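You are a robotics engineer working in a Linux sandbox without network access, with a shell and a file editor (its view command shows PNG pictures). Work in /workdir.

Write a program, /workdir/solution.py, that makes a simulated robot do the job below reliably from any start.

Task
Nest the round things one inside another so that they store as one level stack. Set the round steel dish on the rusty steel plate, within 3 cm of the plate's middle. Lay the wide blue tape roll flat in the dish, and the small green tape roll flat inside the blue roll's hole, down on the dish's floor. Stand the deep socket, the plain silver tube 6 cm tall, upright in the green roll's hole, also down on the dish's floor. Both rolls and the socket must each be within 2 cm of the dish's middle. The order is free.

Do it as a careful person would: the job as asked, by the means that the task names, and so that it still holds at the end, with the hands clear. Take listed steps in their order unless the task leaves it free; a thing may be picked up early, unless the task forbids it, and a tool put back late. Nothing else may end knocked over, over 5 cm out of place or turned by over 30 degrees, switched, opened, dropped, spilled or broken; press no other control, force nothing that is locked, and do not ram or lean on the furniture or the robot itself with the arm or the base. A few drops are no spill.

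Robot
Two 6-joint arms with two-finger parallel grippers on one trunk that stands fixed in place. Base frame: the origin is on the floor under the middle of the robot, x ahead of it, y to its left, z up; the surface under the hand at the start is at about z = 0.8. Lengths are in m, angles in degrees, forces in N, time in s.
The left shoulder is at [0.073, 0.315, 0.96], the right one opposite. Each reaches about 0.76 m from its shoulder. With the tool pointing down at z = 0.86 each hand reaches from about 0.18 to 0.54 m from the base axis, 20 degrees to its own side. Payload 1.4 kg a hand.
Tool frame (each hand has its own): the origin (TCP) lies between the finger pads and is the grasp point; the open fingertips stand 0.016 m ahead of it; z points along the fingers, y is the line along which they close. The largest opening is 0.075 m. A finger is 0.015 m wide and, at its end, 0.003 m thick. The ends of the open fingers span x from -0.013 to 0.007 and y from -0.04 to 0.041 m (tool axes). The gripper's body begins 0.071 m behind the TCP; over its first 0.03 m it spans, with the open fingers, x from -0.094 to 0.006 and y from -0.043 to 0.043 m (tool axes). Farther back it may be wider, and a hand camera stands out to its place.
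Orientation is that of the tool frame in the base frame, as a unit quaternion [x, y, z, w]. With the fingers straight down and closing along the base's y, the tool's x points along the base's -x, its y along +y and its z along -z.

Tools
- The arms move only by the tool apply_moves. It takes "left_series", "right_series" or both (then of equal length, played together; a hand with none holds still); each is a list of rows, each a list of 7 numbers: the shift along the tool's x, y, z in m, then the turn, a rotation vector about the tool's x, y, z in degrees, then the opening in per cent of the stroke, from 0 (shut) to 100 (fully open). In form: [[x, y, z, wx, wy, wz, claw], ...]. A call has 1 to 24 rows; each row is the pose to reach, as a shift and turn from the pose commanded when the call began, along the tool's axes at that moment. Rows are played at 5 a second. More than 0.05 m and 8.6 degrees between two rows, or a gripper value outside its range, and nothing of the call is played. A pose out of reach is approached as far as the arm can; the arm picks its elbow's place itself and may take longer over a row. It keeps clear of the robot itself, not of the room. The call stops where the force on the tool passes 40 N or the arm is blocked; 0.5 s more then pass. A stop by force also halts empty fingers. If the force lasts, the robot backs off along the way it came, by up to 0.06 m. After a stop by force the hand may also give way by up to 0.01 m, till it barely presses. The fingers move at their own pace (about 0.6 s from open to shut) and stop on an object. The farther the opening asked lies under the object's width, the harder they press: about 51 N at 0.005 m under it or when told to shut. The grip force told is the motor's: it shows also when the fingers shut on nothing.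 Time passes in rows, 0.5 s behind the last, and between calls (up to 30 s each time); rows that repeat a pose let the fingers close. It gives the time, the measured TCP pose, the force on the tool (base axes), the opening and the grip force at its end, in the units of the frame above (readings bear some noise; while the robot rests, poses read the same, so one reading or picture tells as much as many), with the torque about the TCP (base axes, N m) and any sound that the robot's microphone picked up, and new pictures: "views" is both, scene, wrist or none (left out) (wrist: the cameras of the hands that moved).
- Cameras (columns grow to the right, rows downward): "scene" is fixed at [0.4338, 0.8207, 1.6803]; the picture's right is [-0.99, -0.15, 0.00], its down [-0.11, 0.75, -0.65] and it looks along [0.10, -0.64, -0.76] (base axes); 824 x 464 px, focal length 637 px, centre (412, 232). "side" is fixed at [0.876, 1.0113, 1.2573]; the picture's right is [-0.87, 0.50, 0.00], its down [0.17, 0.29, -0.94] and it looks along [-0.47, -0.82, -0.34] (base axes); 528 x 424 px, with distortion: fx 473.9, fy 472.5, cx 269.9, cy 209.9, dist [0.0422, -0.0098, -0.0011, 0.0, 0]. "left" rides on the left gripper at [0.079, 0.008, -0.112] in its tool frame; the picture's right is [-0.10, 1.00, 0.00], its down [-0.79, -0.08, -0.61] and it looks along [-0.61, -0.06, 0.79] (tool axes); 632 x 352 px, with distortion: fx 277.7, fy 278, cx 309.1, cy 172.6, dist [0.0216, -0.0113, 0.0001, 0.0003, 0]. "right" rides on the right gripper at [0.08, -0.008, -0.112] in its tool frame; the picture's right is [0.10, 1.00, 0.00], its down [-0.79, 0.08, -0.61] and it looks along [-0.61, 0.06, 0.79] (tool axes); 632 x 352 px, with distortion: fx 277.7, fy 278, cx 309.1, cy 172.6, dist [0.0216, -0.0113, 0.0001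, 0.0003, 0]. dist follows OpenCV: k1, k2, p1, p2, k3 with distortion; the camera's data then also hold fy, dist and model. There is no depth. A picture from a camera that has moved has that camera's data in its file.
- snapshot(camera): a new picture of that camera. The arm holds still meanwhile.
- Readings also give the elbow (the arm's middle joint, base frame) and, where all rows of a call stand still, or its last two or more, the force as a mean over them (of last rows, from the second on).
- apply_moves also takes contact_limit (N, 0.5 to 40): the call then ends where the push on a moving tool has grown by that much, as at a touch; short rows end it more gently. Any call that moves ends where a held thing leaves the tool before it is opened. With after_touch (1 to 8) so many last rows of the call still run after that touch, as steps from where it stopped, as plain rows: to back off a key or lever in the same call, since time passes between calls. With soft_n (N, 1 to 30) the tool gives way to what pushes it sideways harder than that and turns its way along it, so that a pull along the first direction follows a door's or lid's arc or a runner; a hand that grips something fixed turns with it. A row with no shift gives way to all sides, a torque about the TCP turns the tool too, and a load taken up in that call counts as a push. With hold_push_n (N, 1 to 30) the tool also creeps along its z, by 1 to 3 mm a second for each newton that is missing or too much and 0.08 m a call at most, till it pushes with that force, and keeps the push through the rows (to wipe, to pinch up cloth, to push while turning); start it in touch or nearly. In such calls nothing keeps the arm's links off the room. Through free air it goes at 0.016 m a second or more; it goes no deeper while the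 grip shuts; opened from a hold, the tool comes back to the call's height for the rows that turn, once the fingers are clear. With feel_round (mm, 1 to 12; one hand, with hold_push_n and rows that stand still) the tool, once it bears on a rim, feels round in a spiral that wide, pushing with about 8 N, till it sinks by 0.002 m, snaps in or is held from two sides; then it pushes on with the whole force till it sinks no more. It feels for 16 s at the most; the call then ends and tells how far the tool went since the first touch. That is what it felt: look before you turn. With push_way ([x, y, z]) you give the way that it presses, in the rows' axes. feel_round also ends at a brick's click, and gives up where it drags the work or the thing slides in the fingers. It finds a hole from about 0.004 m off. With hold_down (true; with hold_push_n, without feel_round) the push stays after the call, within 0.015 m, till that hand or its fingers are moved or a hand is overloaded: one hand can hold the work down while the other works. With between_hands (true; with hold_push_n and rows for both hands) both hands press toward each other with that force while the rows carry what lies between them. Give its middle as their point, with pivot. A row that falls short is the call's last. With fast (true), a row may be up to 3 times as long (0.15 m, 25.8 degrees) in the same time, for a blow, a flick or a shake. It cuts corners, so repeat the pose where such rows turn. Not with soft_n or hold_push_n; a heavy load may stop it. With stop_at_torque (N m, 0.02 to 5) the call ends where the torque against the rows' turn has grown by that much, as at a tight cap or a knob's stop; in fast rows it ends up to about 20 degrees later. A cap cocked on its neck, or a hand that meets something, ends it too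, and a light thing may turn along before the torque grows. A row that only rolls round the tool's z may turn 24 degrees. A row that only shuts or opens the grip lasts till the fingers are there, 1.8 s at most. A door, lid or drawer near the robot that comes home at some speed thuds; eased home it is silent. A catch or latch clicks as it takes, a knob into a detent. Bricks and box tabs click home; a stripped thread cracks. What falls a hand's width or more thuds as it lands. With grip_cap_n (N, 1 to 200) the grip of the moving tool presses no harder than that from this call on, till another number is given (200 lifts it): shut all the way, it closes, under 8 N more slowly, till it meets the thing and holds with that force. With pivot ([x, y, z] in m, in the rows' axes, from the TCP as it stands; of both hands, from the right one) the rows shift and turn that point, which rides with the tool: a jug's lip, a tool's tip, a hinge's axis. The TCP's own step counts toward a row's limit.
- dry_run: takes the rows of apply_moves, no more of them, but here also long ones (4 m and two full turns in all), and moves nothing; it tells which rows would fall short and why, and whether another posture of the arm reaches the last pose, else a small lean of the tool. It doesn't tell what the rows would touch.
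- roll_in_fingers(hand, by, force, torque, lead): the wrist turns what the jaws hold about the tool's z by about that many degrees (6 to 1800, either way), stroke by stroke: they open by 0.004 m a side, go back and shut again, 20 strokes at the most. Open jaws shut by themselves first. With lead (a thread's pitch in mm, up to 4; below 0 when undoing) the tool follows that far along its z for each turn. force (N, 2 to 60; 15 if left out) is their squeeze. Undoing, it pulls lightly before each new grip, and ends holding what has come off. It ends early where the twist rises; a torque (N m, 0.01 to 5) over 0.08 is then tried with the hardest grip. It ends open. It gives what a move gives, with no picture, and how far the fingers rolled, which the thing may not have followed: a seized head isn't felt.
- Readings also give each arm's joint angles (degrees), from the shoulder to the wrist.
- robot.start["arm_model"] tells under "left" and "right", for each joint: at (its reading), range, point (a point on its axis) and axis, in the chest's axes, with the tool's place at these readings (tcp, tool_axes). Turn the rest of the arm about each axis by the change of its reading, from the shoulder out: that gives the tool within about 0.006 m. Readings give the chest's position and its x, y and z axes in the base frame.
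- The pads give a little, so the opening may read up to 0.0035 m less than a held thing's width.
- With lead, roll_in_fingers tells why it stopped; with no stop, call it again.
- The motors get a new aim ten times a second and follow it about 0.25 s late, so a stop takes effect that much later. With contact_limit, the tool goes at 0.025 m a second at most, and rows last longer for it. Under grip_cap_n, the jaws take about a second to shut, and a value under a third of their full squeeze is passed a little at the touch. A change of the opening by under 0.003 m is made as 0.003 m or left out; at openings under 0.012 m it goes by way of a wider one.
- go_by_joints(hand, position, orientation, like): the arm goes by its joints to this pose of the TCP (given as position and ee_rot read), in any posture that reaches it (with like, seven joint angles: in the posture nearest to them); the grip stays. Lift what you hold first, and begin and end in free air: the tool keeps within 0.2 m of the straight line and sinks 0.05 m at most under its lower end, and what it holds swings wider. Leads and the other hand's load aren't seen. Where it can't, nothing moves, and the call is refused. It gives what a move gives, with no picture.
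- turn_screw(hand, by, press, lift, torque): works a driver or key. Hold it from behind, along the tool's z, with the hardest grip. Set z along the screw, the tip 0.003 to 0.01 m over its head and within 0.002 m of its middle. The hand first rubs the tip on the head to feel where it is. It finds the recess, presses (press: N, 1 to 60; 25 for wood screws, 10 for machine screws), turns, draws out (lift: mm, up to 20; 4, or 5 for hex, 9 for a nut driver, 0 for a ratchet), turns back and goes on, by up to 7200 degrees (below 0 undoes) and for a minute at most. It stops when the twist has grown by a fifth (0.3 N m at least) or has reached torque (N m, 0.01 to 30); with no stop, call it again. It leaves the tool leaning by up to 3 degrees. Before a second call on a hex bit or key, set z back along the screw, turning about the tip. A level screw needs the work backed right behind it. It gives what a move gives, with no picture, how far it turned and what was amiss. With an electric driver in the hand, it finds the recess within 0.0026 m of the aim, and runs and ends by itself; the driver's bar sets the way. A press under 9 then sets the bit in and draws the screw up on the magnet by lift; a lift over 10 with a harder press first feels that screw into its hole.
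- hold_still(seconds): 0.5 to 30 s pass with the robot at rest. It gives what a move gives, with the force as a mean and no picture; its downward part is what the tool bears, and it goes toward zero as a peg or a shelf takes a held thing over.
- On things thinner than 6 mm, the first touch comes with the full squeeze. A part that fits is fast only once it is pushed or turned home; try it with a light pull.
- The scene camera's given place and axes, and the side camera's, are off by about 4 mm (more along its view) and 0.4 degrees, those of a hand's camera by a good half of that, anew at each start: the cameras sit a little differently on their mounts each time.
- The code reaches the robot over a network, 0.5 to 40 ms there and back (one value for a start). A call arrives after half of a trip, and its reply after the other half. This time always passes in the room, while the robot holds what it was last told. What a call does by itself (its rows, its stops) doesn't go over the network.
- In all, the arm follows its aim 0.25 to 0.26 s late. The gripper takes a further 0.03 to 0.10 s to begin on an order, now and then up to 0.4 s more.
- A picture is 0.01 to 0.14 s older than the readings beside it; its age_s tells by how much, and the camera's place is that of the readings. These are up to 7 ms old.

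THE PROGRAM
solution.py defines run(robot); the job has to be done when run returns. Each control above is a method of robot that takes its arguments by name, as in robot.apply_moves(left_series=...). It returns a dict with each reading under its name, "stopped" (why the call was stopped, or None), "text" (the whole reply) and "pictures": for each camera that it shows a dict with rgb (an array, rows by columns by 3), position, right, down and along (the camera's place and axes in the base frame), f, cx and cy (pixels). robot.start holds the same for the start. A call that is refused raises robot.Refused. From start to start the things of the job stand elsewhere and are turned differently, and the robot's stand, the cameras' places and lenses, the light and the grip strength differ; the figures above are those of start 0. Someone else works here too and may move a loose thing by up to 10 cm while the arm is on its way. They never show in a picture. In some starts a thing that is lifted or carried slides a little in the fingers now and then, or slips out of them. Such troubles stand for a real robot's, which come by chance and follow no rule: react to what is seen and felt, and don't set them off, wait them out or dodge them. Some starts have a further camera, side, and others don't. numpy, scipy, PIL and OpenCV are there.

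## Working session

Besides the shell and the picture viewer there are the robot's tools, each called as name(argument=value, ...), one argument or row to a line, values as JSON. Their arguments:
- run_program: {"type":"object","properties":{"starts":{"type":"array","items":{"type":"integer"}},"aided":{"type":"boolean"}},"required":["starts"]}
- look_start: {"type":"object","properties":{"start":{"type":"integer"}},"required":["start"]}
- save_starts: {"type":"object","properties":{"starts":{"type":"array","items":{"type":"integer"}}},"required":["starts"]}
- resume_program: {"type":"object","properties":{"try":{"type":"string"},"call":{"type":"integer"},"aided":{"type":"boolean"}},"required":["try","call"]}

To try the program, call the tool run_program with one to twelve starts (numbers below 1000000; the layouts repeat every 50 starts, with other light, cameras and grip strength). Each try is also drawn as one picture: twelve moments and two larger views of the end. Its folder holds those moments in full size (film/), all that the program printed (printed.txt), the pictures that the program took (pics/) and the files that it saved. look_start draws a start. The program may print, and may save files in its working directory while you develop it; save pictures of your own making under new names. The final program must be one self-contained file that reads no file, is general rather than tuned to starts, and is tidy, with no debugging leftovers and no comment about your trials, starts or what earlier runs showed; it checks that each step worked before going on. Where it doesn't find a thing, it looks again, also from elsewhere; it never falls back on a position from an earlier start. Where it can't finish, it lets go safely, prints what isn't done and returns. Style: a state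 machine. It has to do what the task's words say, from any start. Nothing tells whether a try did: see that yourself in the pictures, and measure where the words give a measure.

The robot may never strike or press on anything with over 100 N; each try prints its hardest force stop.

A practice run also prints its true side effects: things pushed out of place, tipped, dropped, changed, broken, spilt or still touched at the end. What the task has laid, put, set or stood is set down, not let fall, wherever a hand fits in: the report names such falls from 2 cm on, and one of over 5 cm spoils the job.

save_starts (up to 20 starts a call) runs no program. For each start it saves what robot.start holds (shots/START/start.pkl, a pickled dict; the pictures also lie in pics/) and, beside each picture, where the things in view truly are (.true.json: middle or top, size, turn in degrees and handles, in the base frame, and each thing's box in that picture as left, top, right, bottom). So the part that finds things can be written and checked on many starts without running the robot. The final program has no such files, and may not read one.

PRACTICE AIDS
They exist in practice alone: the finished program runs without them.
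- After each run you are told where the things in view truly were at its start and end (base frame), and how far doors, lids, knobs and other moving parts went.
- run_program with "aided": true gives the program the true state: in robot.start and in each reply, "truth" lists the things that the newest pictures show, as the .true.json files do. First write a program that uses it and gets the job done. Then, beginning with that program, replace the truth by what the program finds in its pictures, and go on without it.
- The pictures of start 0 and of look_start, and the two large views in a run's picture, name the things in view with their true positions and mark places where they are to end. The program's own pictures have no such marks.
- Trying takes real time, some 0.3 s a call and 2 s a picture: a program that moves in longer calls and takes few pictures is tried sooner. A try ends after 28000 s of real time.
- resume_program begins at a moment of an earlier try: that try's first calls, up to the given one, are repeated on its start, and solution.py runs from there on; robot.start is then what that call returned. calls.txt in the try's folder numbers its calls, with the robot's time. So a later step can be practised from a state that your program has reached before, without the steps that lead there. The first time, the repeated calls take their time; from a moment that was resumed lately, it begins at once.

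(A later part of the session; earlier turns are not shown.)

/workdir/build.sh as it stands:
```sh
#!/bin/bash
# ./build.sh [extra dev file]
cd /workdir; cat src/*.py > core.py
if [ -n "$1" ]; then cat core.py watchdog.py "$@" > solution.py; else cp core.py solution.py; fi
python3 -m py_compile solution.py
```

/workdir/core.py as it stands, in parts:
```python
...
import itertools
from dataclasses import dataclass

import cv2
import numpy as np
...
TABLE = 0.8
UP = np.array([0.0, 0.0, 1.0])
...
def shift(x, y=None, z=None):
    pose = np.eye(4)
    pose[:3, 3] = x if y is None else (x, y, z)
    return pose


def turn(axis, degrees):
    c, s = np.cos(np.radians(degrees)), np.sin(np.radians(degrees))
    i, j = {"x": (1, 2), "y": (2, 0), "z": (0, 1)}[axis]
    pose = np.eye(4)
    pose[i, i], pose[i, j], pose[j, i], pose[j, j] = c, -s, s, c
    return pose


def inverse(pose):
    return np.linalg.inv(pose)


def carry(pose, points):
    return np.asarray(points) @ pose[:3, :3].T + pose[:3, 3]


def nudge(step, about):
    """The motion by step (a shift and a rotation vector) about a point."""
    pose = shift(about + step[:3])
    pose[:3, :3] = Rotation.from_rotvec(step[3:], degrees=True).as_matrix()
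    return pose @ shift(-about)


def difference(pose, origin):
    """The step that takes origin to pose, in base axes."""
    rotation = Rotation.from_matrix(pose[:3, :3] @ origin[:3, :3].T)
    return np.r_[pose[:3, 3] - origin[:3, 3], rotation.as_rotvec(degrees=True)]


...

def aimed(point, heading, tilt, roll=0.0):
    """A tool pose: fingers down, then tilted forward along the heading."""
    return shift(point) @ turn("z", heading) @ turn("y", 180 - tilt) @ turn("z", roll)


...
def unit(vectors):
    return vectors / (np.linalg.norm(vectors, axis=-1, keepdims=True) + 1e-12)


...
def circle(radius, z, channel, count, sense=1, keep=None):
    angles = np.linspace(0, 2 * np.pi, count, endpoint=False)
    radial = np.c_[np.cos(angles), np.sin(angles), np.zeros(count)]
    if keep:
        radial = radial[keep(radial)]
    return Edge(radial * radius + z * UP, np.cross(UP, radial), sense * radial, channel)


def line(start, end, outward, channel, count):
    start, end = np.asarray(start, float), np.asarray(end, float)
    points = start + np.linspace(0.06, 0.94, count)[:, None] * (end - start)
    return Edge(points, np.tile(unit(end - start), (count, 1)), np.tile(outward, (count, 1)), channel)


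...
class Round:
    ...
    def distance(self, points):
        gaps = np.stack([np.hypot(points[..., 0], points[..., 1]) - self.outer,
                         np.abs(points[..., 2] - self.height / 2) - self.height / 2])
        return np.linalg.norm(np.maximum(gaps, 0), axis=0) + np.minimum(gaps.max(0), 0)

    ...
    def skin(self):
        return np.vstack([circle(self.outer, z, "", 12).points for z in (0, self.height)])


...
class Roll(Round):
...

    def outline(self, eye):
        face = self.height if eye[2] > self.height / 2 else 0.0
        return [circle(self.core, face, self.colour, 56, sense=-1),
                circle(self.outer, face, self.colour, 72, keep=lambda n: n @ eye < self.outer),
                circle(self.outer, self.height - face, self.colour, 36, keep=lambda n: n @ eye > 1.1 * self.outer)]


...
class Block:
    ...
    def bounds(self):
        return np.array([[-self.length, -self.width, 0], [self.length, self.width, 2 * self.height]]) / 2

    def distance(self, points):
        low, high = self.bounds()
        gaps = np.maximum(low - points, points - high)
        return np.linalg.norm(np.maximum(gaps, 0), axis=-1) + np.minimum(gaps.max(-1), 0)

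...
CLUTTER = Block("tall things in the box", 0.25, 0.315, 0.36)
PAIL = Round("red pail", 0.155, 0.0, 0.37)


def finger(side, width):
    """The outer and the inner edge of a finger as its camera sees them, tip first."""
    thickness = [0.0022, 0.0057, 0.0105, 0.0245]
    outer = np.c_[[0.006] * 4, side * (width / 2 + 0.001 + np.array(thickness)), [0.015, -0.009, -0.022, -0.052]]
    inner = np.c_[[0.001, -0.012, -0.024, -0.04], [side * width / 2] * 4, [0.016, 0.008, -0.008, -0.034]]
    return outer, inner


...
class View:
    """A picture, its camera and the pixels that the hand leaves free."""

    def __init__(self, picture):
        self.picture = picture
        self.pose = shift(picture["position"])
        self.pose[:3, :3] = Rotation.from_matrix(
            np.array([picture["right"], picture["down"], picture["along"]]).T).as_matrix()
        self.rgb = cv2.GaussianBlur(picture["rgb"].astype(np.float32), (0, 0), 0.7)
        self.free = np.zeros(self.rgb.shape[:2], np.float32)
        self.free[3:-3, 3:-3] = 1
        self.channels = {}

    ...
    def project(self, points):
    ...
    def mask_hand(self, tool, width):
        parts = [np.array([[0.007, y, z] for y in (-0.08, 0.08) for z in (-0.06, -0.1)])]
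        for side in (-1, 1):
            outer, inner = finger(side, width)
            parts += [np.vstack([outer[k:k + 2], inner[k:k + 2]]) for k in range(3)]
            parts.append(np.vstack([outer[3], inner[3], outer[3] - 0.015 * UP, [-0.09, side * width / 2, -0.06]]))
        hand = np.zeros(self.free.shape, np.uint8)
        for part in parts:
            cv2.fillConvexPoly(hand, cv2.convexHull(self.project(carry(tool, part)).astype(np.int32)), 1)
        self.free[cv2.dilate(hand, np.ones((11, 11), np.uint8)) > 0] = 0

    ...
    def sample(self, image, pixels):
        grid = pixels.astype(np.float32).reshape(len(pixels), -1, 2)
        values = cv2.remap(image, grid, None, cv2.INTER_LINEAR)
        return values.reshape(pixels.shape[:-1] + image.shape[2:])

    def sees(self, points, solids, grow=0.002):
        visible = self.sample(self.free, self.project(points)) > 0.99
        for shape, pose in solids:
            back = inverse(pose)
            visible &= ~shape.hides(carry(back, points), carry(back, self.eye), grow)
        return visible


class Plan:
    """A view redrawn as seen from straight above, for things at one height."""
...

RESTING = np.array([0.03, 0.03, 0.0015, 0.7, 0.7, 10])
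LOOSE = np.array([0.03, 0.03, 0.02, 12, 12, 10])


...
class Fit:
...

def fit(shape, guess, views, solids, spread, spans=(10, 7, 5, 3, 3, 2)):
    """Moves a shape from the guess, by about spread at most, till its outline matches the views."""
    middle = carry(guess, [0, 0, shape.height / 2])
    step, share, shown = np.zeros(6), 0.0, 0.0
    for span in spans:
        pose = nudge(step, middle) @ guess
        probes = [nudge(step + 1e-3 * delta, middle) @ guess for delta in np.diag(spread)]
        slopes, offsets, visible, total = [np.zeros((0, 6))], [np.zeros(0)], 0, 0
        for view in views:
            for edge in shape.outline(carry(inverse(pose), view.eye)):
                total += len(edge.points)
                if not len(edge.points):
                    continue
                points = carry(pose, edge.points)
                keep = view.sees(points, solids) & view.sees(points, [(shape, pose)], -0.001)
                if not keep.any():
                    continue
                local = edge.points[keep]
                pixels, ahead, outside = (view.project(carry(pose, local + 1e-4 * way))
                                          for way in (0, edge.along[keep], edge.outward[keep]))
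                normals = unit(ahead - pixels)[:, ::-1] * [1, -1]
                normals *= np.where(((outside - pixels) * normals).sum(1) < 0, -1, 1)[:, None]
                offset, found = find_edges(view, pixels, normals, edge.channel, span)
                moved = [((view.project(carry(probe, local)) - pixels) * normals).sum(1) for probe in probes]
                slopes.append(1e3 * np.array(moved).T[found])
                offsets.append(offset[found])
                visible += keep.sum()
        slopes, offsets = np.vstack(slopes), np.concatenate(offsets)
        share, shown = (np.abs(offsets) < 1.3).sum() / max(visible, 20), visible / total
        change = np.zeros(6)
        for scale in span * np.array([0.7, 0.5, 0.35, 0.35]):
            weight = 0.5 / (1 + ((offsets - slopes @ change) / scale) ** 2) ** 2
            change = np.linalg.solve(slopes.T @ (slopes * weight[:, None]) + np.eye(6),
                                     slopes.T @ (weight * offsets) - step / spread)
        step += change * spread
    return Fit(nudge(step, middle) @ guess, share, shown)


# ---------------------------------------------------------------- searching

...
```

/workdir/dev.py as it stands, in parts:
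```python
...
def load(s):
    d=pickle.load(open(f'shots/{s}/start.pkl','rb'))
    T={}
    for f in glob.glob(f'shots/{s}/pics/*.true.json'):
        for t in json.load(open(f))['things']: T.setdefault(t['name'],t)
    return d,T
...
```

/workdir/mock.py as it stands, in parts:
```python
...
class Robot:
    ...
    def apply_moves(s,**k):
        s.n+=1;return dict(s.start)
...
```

```bash
cd /workdir; python3 - <<'E'
import re
s=open('src/a_geo.py').read()
s=s.replace('''from dataclasses import dataclass
''','''from dataclasses import dataclass
from enum import Enum, auto
''')
s=s.replace('''    pose = np.eye(4)
    pose[:3, 3] = x if y is None else (x, y, z)
    return pose
''','''    offset = np.asarray(x) if y is None else np.stack(np.broadcast_arrays(x, y, z), -1)
    pose = np.tile(np.eye(4), offset.shape[:-1] + (1, 1))
    pose[..., :3, 3] = offset
    return pose
''')
s=s.replace('''    pose = np.eye(4)
    pose[i, i], pose[i, j], pose[j, i], pose[j, j] = c, -s, s, c
''','''    pose = np.tile(np.eye(4), np.shape(degrees) + (1, 1))
    pose[..., i, i], pose[..., i, j], pose[..., j, i], pose[..., j, j] = c, -s, s, c
''')
s=s.replace('''    return np.asarray(points) @ pose[:3, :3].T + pose[:3, 3]
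''','''    """Points moved by a pose, or by each pose of a stack."""
    offset = pose[:3, 3] if pose.ndim == 2 else pose[..., None, :3, 3]
    return np.asarray(points) @ np.swapaxes(pose[..., :3, :3], -1, -2) + offset
''')
s=s.replace('''def nudge(step, about):''','''def nudge(step, about=np.zeros(3)):''')
s=s.replace('''def aimed(point, heading, tilt, roll=0.0):
    """A tool pose: fingers down, then tilted forward along the heading."""
    return shift(point) @ turn("z", heading) @ turn("y", 180 - tilt) @ turn("z", roll)
''','''def aimed(heading, tilt, roll=0.0):
    """A tool's orientation: fingers down, then tilted forward along the heading."""
    return turn("z", heading) @ turn("y", 180 - tilt) @ turn("z", roll)
''')
s=s[:s.index('def finger(')]+'''class Fingers:
    """The gripper's fingers at an opening, in the tool frame."""
    height = 0.0

    def __init__(self, width):
        self.width = width

    def edges(self, side):
        """The outer and the inner edge of a finger as its camera sees them, tip first."""
        thickness = np.array([0.0034, 0.0053, 0.0073, 0.0127, 0.0236])
        outer = np.c_[[0.0057] * 5, side * (self.width / 2 + thickness), [0.0132, 0.0027, -0.0093, -0.0233, -0.0493]]
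        inner = np.c_[[-0.0076, -0.0145, -0.0256, -0.0394], [side * (self.width / 2 + 0.0005)] * 4,
                      [0.0137, 0.0067, -0.0093, -0.0313]]
        return outer, inner

    def outline(self, eye):
        return [line(a, b, [0, side * sense, 0], "dark", 10) for side in (-1, 1)
                for edge, sense in zip(self.edges(side), (1, -1)) for a, b in zip(edge, edge[1:])]

    def hides(self, points, eye, grow):
        return np.zeros(len(points), bool)

    def balls(self):
        """Rows of x, y, z and a radius that stand for the whole hand, with a margin where it is bulky."""
        rows = [(0.089, 0, -0.12, 0.022), (0.05, 0, -0.122, 0.016), (-0.106, 0, -0.175, 0.05),
                (-0.044, 0, -0.12, 0.04), (-0.044, 0, -0.167, 0.045)]
        for side in (-1, 1):
            outer, inner = self.edges(side)
            rows += [(0.006, side * (self.width / 2 + 0.003), 0.016, 0)]
            rows += [(*point, 0) for point in np.vstack([outer, inner])]
            rows += [(x, side * (self.width / 2 + 0.024), -0.068, 0.02) for x in (-0.008, -0.044, -0.08)]
        return np.array(rows)
'''
s=s.replace('''PAIL = Round''','''BENCH = Block("bench", 1.0, 3.0, TABLE)
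STAND = Block("robot's stand", 0.4, 1.0, 0.93)
PAIL = Round''')
s=s.replace('''    def outline(self, eye):
        corners = np.array([[1, 1, 0], [-1, 1, 0], [-1, -1, 0], [1, -1, 0]]) * self.bounds()[1]
''','''    def outline(self, eye):
        corners = np.array([[1, 1, 0], [-1, 1, 0], [-1, -1, 0], [1, -1, 0]]) * self.bounds()[1]
''')
s=s.replace('''        return np.vstack([circle(self.outer, z, "", 12).points for z in (0, self.height)])''','''        return np.vstack([circle(self.outer, z, "", 16).points for z in (0, self.height)])''')
open('src/a_geo.py','w').write(s)

s=open('src/b_vision.py').read()
a=s.index('        for side in (-1, 1):\n            outer, inner = finger');b=s.index('        hand = np.zeros')
s=s[:a]+'''        for side in (-1, 1):
            outer, inner = Fingers(width).edges(side)
            parts += [np.vstack([outer[k:k + 2], inner[k:k + 2]]) for k in range(4)]
            parts.append(np.vstack([outer[4], inner[3], outer[4] - 0.015 * UP, [-0.09, side * width / 2, -0.06]]))
'''+s[b:]
s=s.replace("np.ones((11, 11), np.uint8)","np.ones((9, 9), np.uint8)")
s=s.replace('''    def __init__(self, picture):
        self.picture = picture
        self.pose = shift(picture["position"])
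        self.pose[:3, :3] = Rotation.from_matrix(
            np.array([picture["right"], picture["down"], picture["along"]]).T).as_matrix()
''','''    def __init__(self, picture, correction=np.eye(4)):
        self.picture = picture
        pose = shift(picture["position"])
        pose[:3, :3] = Rotation.from_matrix(np.c_[picture["right"], picture["down"], picture["along"]]).as_matrix()
        self.pose = correction @ pose
''')
s=s.replace('''RESTING = np.array([0.03, 0.03, 0.0015, 0.7, 0.7, 10])
LOOSE = np.array([0.03, 0.03, 0.02, 12, 12, 10])
''','''RESTING = np.diag([0.03, 0.03, 0.0015, 0.7, 0.7, 10])
LOOSE = np.diag([0.03, 0.03, 0.02, 12, 12, 10])
''')
s=s.replace('''def fit(shape, guess, views''','''def refine(slopes, offsets, state, scales):
    """The change of a state (in units of its spread) that best explains offsets with outliers among them."""
    change = np.zeros(len(state))
    for scale in scales:
        weight = 0.5 / (1 + ((offsets - slopes @ change) / scale) ** 2) ** 2
        change = np.linalg.solve(slopes.T @ (slopes * weight[:, None]) + np.eye(len(state)),
                                 slopes.T @ (weight * offsets) - state)
    return change


def fit(shape, guess, views''')
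s=s.replace('''    step, share, shown = np.zeros(6), 0.0, 0.0
    for span in spans:
        pose = nudge(step, middle) @ guess
        probes = [nudge(step + 1e-3 * delta, middle) @ guess for delta in np.diag(spread)]
''','''    state, share, shown = np.zeros(6), 0.0, 0.0
    for span in spans:
        pose = nudge(spread @ state, middle) @ guess
        probes = np.array([nudge(spread @ (state + delta), middle) @ guess for delta in 1e-3 * np.eye(6)])
''')
s=s.replace('''                moved = [((view.project(carry(probe, local)) - pixels) * normals).sum(1) for probe in probes]
                slopes.append(1e3 * np.array(moved).T[found])
''','''                moved = ((view.project(carry(probes, local)) - pixels) * normals).sum(-1)
                slopes.append(1e3 * moved.T[found])
''')
a=s.index('        change = np.zeros(6)\n        for scale in span');b=s.index('# ---------------------------------------------------------------- searching')
s=s[:a]+'''        state += refine(slopes, offsets, state, span * np.array([0.7, 0.5, 0.35, 0.35]))
    return Fit(nudge(spread @ state, middle) @ guess, share, shown)


'''+s[b:]
s+='''

# ---------------------------------------------------------------- the grain of the bench

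def grain(view, solids):
    """Marks in the wood: their places on the bench, as this view has them, and their descriptors."""
    x, y, _ = view.eye + view.pose[:3, 2] * min(0.3, (view.eye[2] - TABLE) / max(0.1, -view.pose[2, 2]))
    plan = Plan(view, ((x - 0.3, x + 0.25), (y - 0.3, y + 0.3)), TABLE, 0.0008, [])
    image = cv2.createCLAHE(3, (8, 8)).apply(view.sample(view.picture["rgb"][..., 1].copy(), plan.pixels))
    marks, descriptors = cv2.SIFT_create(2500, contrastThreshold=0.01, edgeThreshold=15).detectAndCompute(
        image, plan.seen.astype(np.uint8))
    if len(marks) < 12:
        return np.zeros((0, 3)), None
    places = plan.points[0, 0] + plan.step * np.array([(*mark.pt, 0) for mark in marks])
    clear = view.sees(places, solids, 0.02)
    return places[clear], descriptors[clear]


def match(first, second):
    """The places that two views give to the same marks."""
    (here, words), (there, others) = first, second
    if min(len(here), len(there)) >= 12:
        pairs = np.array([(here[best.queryIdx], there[best.trainIdx])
                          for best, rival in cv2.BFMatcher().knnMatch(words, others, 2)
                          if best.distance < 0.8 * rival.distance]).reshape(-1, 2, 3)
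        pairs = pairs[np.linalg.norm(pairs[:, 0] - pairs[:, 1], axis=1) < 0.05]
        if len(pairs) >= 12:
            _, agree = cv2.findHomography(pairs[:, 0, :2].copy(), pairs[:, 1, :2].copy(), cv2.RANSAC, 0.0012)
            if agree is not None and agree.sum() >= 12:
                return pairs[agree[:, 0] > 0]
    return np.zeros((0, 2, 3))
'''
open('src/b_vision.py','w').write(s)
E
cat > src/c_arm.py <<'E'


# ---------------------------------------------------------------- the arms

LOWEST = np.array([-148, -88, 2, -88, 2, -118])
HIGHEST = np.array([173, 118, 175, 88, 178, 118])
FRICTION = np.array([0.2, 0.75, 0.6, 0.4, 0.35, 0.3])    # by which each joint trails its aim
ERROR_SPREAD = np.array([0.005] * 3 + [4] * 3 + [0.3, 0.5, 0.5, 1, 1, 0.3, 0.5])
STROKE = 0.075
CAMERA = np.array([0.08, 0.0, -0.112])


class Setback(Exception):
    """A step that did not go as planned."""


class Linkage:
    """The kinematics of one arm and the errors of its readings. All of it works on stacks."""

    def __init__(self, side):
        self.sign = 1 if side == "right" else -1
        self.base = np.array([0.06, -0.3 * self.sign, 0.96])
        self.errors = np.zeros(13)    # the hand's shift and turn, the joints' offsets, the wrist's sag
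        self.mount = np.eye(4)        # the fingers' place as the camera sees it

    def frames(self, joints):
        q = np.moveaxis(joints, -1, 0)
        return list(itertools.accumulate([
            shift(self.base) @ turn("z", self.sign * q[0]),
            shift(0.02, 0, 0) @ turn("y", q[1]),
            shift(0, 0, 0.264) @ turn("y", q[2]),
            shift(-0.06, 0, 0.245) @ turn("y", q[3]),
            shift(0, 0, 0.0738) @ turn("x", self.sign * (q[4] - 90)),
            turn("z", self.sign * q[5]) @ shift(0.0438, 0, 0.1667)], np.matmul))

    def forward(self, joints):
        return self.frames(joints)[-1]

    def backward(self, poses):
        """The joints at which poses are read; not a number where they are out of reach."""
        x, y, z = np.moveaxis((poses @ shift(-0.0438, 0, -0.1667))[..., :3, 3] - self.base, -1, 0)
        heading = np.arctan2(y, x)
        axes = turn("z", -np.degrees(heading)) @ poses
        pitch = np.arctan2(axes[..., 0, 2], axes[..., 2, 2]) % (2 * np.pi)
        yaw = np.arcsin(np.clip(-axes[..., 1, 2], -1, 1))
        roll = np.arctan2(axes[..., 1, 0], axes[..., 1, 1])
        out, up = np.hypot(x, y) - 0.02 - 0.0738 * np.sin(pitch), z - 0.0738 * np.cos(pitch)
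        upper, lower = 0.264, np.hypot(0.245, 0.06)
        cosine = (out ** 2 + up ** 2 - upper ** 2 - lower ** 2) / (2 * upper * lower)
        bend = np.arccos(np.where(np.abs(cosine) <= 1, cosine, np.nan))
        shoulder = np.arctan2(out, up) - np.arctan2(lower * np.sin(bend), upper + lower * cosine)
        elbow = bend + np.arctan2(0.06, 0.245)
        return np.degrees(np.stack([self.sign * heading, shoulder, elbow, pitch - shoulder - elbow,
                                    np.pi / 2 + self.sign * yaw, self.sign * roll], -1))

    @staticmethod
    def offsets(joints, errors):
        sag = errors[12] * np.sin(np.radians(joints[..., 1:4].sum(-1, keepdims=True)))
        return errors[6:12] + sag * np.eye(6)[3]

    def hand(self, joints, errors):
        return self.forward(joints + self.offsets(joints, errors)) @ nudge(errors[:6])

    def correction(self, joints, errors):
        """The motion that takes the camera from where it is read to where it is."""
        return self.hand(joints, errors) @ inverse(self.forward(joints))

    def tool_at(self, joints):
        return self.hand(joints, self.errors) @ self.mount

    def joints_for(self, tools):
        joints = self.backward(tools @ inverse(nudge(self.errors[:6]) @ self.mount))
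        return joints - self.offsets(joints, self.errors)

    def heading(self, point):
        return np.degrees(np.arctan2(point[1] - self.base[1], point[0] - self.base[0]))

    @staticmethod
    def strain(joints):
        """The cost of a posture: infinite at the joints' limits and with the elbow straight."""
        room = np.minimum(np.minimum(joints - LOWEST, HIGHEST - joints).min(-1), (joints[..., 2] - 22) / 2)
        cost = ((joints[..., 4] - 90) / 35) ** 2 + (joints[..., 5] / 80) ** 2 + 10 / np.maximum(room, 1)
        return np.where(room > 3, cost, np.inf)

    def calibrate(self, postures, eyes, matches):
        """Finds the errors with which all views agree on the marks; returns the marks that agree."""
        which = np.vstack([np.tile(key, (len(pairs), 1)) for key, pairs in matches.items()])
        places = np.vstack(list(matches.values()))
        weight = np.concatenate([np.full(len(pairs), (30 / max(len(pairs), 30)) ** 0.5) for pairs in matches.values()])

        def spots(state):
            moves = self.correction(postures, state * ERROR_SPREAD)[which]
            eye, through = (carry(moves, points[..., None, :])[..., 0, :] for points in (eyes[which], places))
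            return eye + (through - eye) * ((TABLE - eye[..., 2:]) / (through - eye)[..., 2:])

        def gaps(state):
            return (np.diff(spots(state), axis=1)[:, 0, :2] * weight[:, None]).ravel() / 0.0005

        state = np.zeros(13)
        for scale in (60, 30, 15, 8, 4, 3, 3, 3):
            offsets = gaps(state)
            slopes = np.array([(offsets - gaps(state + delta)) * 1e3 for delta in 1e-3 * np.eye(13)]).T
            state += refine(slopes, offsets, state, (scale, scale))
        self.errors = state * ERROR_SPREAD
        marks = spots(state)
        return marks[np.linalg.norm(marks[:, 0] - marks[:, 1], axis=1) < 0.0015, 0]


class Arm(Linkage):
    """An arm on the robot. It leads each joint by its friction and learns the sag under a load."""

    def __init__(self, robot, side):
        super().__init__(side)
        self.robot, self.side = robot, side
        self.read(robot.start)
        self.aim = self.joints
        self.sag = np.zeros(6)
        self.opening = self.width
        self.load = None    # the held shape and its pose in the tool frame

    def read(self, reply):
        self.width = reply[self.side + "_width"]
        joints = np.delete(np.array(reply[self.side + "_joint angles"], float), 2)
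        places = self.forward(joints + np.vstack([np.zeros(6), 0.1 * np.eye(6)]))[:, :3, 3]
        slopes = (places[1:] - places[0]).T / 0.1
        miss = reply[self.side + "_position"] - places[0]
        self.joints = joints + slopes.T @ np.linalg.solve(slopes @ slopes.T + 1e-6 * np.eye(3), miss)

    @property
    def tool(self):
        return self.tool_at(self.joints)

    def held(self):
        return [(self.load[0], self.tool @ self.load[1])] if self.load else []

    def picture(self):
        return self.robot.snapshot(camera=self.side)["pictures"][self.side]

    def view(self, picture=None, joints=None):
        """The corrected view of the hand's camera: a new one, or that of an earlier picture."""
        if picture is None:
            picture, joints = self.picture(), self.joints
        view = View(picture, self.correction(joints, self.errors))
        view.mask_hand(self.tool_at(joints), self.width)
        return view

    def find_fingers(self, pictures):
        """Measures where the fingers stand before the camera, from pictures with different backgrounds."""
        mean = np.mean([picture["rgb"] for picture in pictures], axis=0)
        view = View(dict(pictures[-1], rgb=mean), inverse(self.forward(self.joints)))
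        found = fit(Fingers(self.width), np.eye(4), [view], [], np.diag([0.002] * 3 + [0.2] * 3), (16, 12, 8, 5, 3, 2))
        if found.share > 0.5:
            self.mount = found.pose

    def balls(self, joints, opening):
        """The centres and radii of balls that stand for the hand, its load and the links."""
        rows = Fingers(opening).balls()
        if self.load:
            skin = carry(self.load[1], self.load[0].skin())
            rows = np.vstack([rows, np.c_[skin, np.zeros(len(skin))]])
        elbow, wrist = (frame[..., None, :3, 3] for frame in self.frames(joints)[2:4])
        forearm = elbow + np.linspace(0, 1, 5)[:, None] * (wrist - elbow)
        return np.concatenate([carry(self.tool_at(joints), rows[:, :3]), forearm], -2), np.r_[rows[:, 3], [0.055] * 5]

    def clearance(self, joints, solids, opening=None):
        centres, radii = self.balls(joints, self.opening if opening is None else opening)
        return np.min([(shape.distance(carry(inverse(pose), centres)) - radii).min(-1) for shape, pose in solids], 0)

    def play(self, aims):
        moves = inverse(self.forward(self.aim)) @ self.forward(np.array(aims))
        turns = Rotation.from_matrix(moves[:, :3, :3]).as_rotvec(degrees=True)
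        rows = np.c_[moves[:, :3, 3], turns, np.full(len(moves), np.clip(100 * self.opening / STROKE, 0, 100))]
        reply = self.robot.apply_moves(**{self.side + "_series": rows.tolist()})
        self.read(reply)
        self.aim = aims[-1]
        if reply["stopped"]:
            self.aim = self.joints
            raise Setback(f"the {self.side} arm stopped: {reply['stopped']}")

    def anchor(self):
        """Gives the arm an absolute aim where it stands, so that the relative rows start from a known pose."""
        pose = self.forward(self.joints)
        reply = self.robot.go_by_joints(hand=self.side, position=pose[:3, 3].tolist(),
                                        orientation=Rotation.from_matrix(pose[:3, :3]).as_quat().tolist())
        self.aim, self.sag = self.joints, np.zeros(6)
        self.read(reply)

    def grip(self, opening):
        self.opening = opening
        self.play([self.aim] * 3)

    def follow(self, postures, step=0.03, free=True):
        """Goes through postures, easing in and out. In free air it learns the sag from where it ends."""
        corners = np.vstack([self.joints, postures])
        path = np.vstack([np.linspace(a, b, 8, endpoint=False) for a, b in zip(corners, corners[1:])] + [corners[-1]])
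        places = self.forward(path)[:, :3, 3]
        turned = np.diff(np.c_[path[:, 0], path[:, 1:4].sum(1), path[:, 4:]], axis=0)
        rows = np.maximum(np.linalg.norm(np.diff(places, axis=0), axis=1) / step, np.linalg.norm(turned, axis=1) / 5)
        rows = np.r_[0, np.cumsum(rows + 1e-9)]
        calls = int(np.ceil(1.5 * rows[-1] / 22))
        for call in range(calls):
            time = np.linspace(0, 1, int(np.ceil(1.5 * rows[-1] / calls)) + 2)[1:]
            marks = (call + time * time * (3 - 2 * time)) * rows[-1] / calls
            goals = np.array([np.interp(marks, rows, column) for column in path.T]).T
            aims, last, way, lead = [], self.joints, np.zeros(6), self.aim - self.joints
            for goal in [*goals, goals[-1]]:
                moving = np.abs(goal - last) > 0.08
                way, last = np.where(moving, np.sign(goal - last), way), np.where(moving, goal, last)
                earlier, lead = lead, np.where(way != 0, self.sag + FRICTION * way, lead)
                aims.append(last + (earlier + lead) / 2)
            self.play(aims)
            if free:
                self.sag = np.clip(self.sag + 0.6 * (way != 0) * (last - self.joints), -3, 3)

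    def miss(self, tool):
        return np.linalg.norm(self.tool[:3, 3] - tool[:3, 3])

    def glide(self, tool, step=0.012, free=True):
        """Takes the tool along a straight line."""
        start = self.tool
        way = difference(tool, start)
        postures = self.joints_for(np.array([nudge(way * part, start[:3, 3]) @ start for part in (0.25, 0.5, 0.75, 1)]))
        if np.isnan(postures[-1]).any():
            raise Setback(f"a pose is out of the {self.side} arm's reach")
        self.follow(np.clip(postures[~np.isnan(postures).any(1)], LOWEST + 1, HIGHEST - 1), step, free)

    def settle(self, tool, within=0.001):
        for _ in range(5):
            if self.miss(tool) > within:
                self.glide(tool)

    def travel(self, goal, solids):
        """Goes to a posture by the shortest clear way, lifted and drawn in as far as that takes."""
        ends = np.array([self.joints, goal])
        tools = self.tool_at(ends)
        inward = unit((self.base - tools[:, :3, 3]) * [1, 1, 0])
        least = np.minimum(self.clearance(ends, solids) - 0.004, 0.015)
        routes = [(0.0, ends)]
        for level, *pulls in itertools.product(tools[:, 2, 3].min() + np.array([0, 0.02, 0.04, 0.07, 0.11, 0.16, 0.22, 0.3]),
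                                               *[(0, 0.05, 0.1, 0.17, 0.25)] * 2):
            steps = inward * np.array(pulls)[:, None] + np.maximum(level - tools[:, 2:3, 3], 0) * UP
            vias = np.clip(self.joints_for(shift(steps) @ tools), LOWEST + 4, HIGHEST - 4)
            if not np.isnan(vias).any():
                routes.append((np.linalg.norm(steps * [1, 1, 2], axis=1).sum() + 0.01, np.vstack([ends[0], vias, goal])))
        for _, route in sorted(routes, key=lambda entry: entry[0]):
            path = np.vstack([np.linspace(a, b, 2 + int(np.abs(b - a).max() / 1.5)) for a, b in zip(route, route[1:])])
            beyond = np.linalg.norm(self.tool_at(path)[:, None, :3, 3] - tools[:, :3, 3], axis=-1)
            if (self.clearance(path, solids) > np.minimum((least + 0.1 * beyond).min(1), 0.015)).all():
                return self.follow(route[1:], 0.022 if self.load else 0.03)
        raise Setback(f"no clear way for the {self.side} arm")
E
./build.sh; python3 - <<'E'
import core as C,numpy as np,kin
from dev import *
d,T=load(0)
class R: start=d
for h in('left','right'):
    a=C.Arm(R,h);print(a.joints,a.tool[:3,3],d[h+'_position'])
    q=np.array([[10,20,100,10,70,30.],[-20,50,60,-30,120,-80]]);a.errors=C.ERROR_SPREAD*.7
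    print(a.joints_for(a.tool_at(q)).round(3))
    a.find_fingers([d['pictures'][h]]);print(C.difference(a.mount,np.eye(4)).round(4))
E
```

```text
[-49.67799844  26.47534589  93.02942232  59.64450094  90.53764395
 -49.4000986 ] [0.26351504 0.59359903 0.88729336] [0.2635, 0.5936, 0.8873]
[[ 10.     20.    100.     10.007  70.     30.   ]
 [-20.     50.     60.    -30.002 120.    -80.   ]]
[ 0.0031 -0.0004 -0.0015 -0.0426 -0.0272  0.0281]
[ 4.68407975e-02  2.67942166e+01  9.32058801e+01  5.97098046e+01
  8.96769472e+01 -2.93933552e-01] [ 0.39860211 -0.29900797  0.88439849] [0.3986, -0.299, 0.8844]
[[ 10.     20.    100.     10.007  70.     30.   ]
 [-20.     50.     60.    -30.002 120.    -80.   ]]
[-0.0023  0.0019  0.0018 -0.0606  0.0014  0.0417]
```

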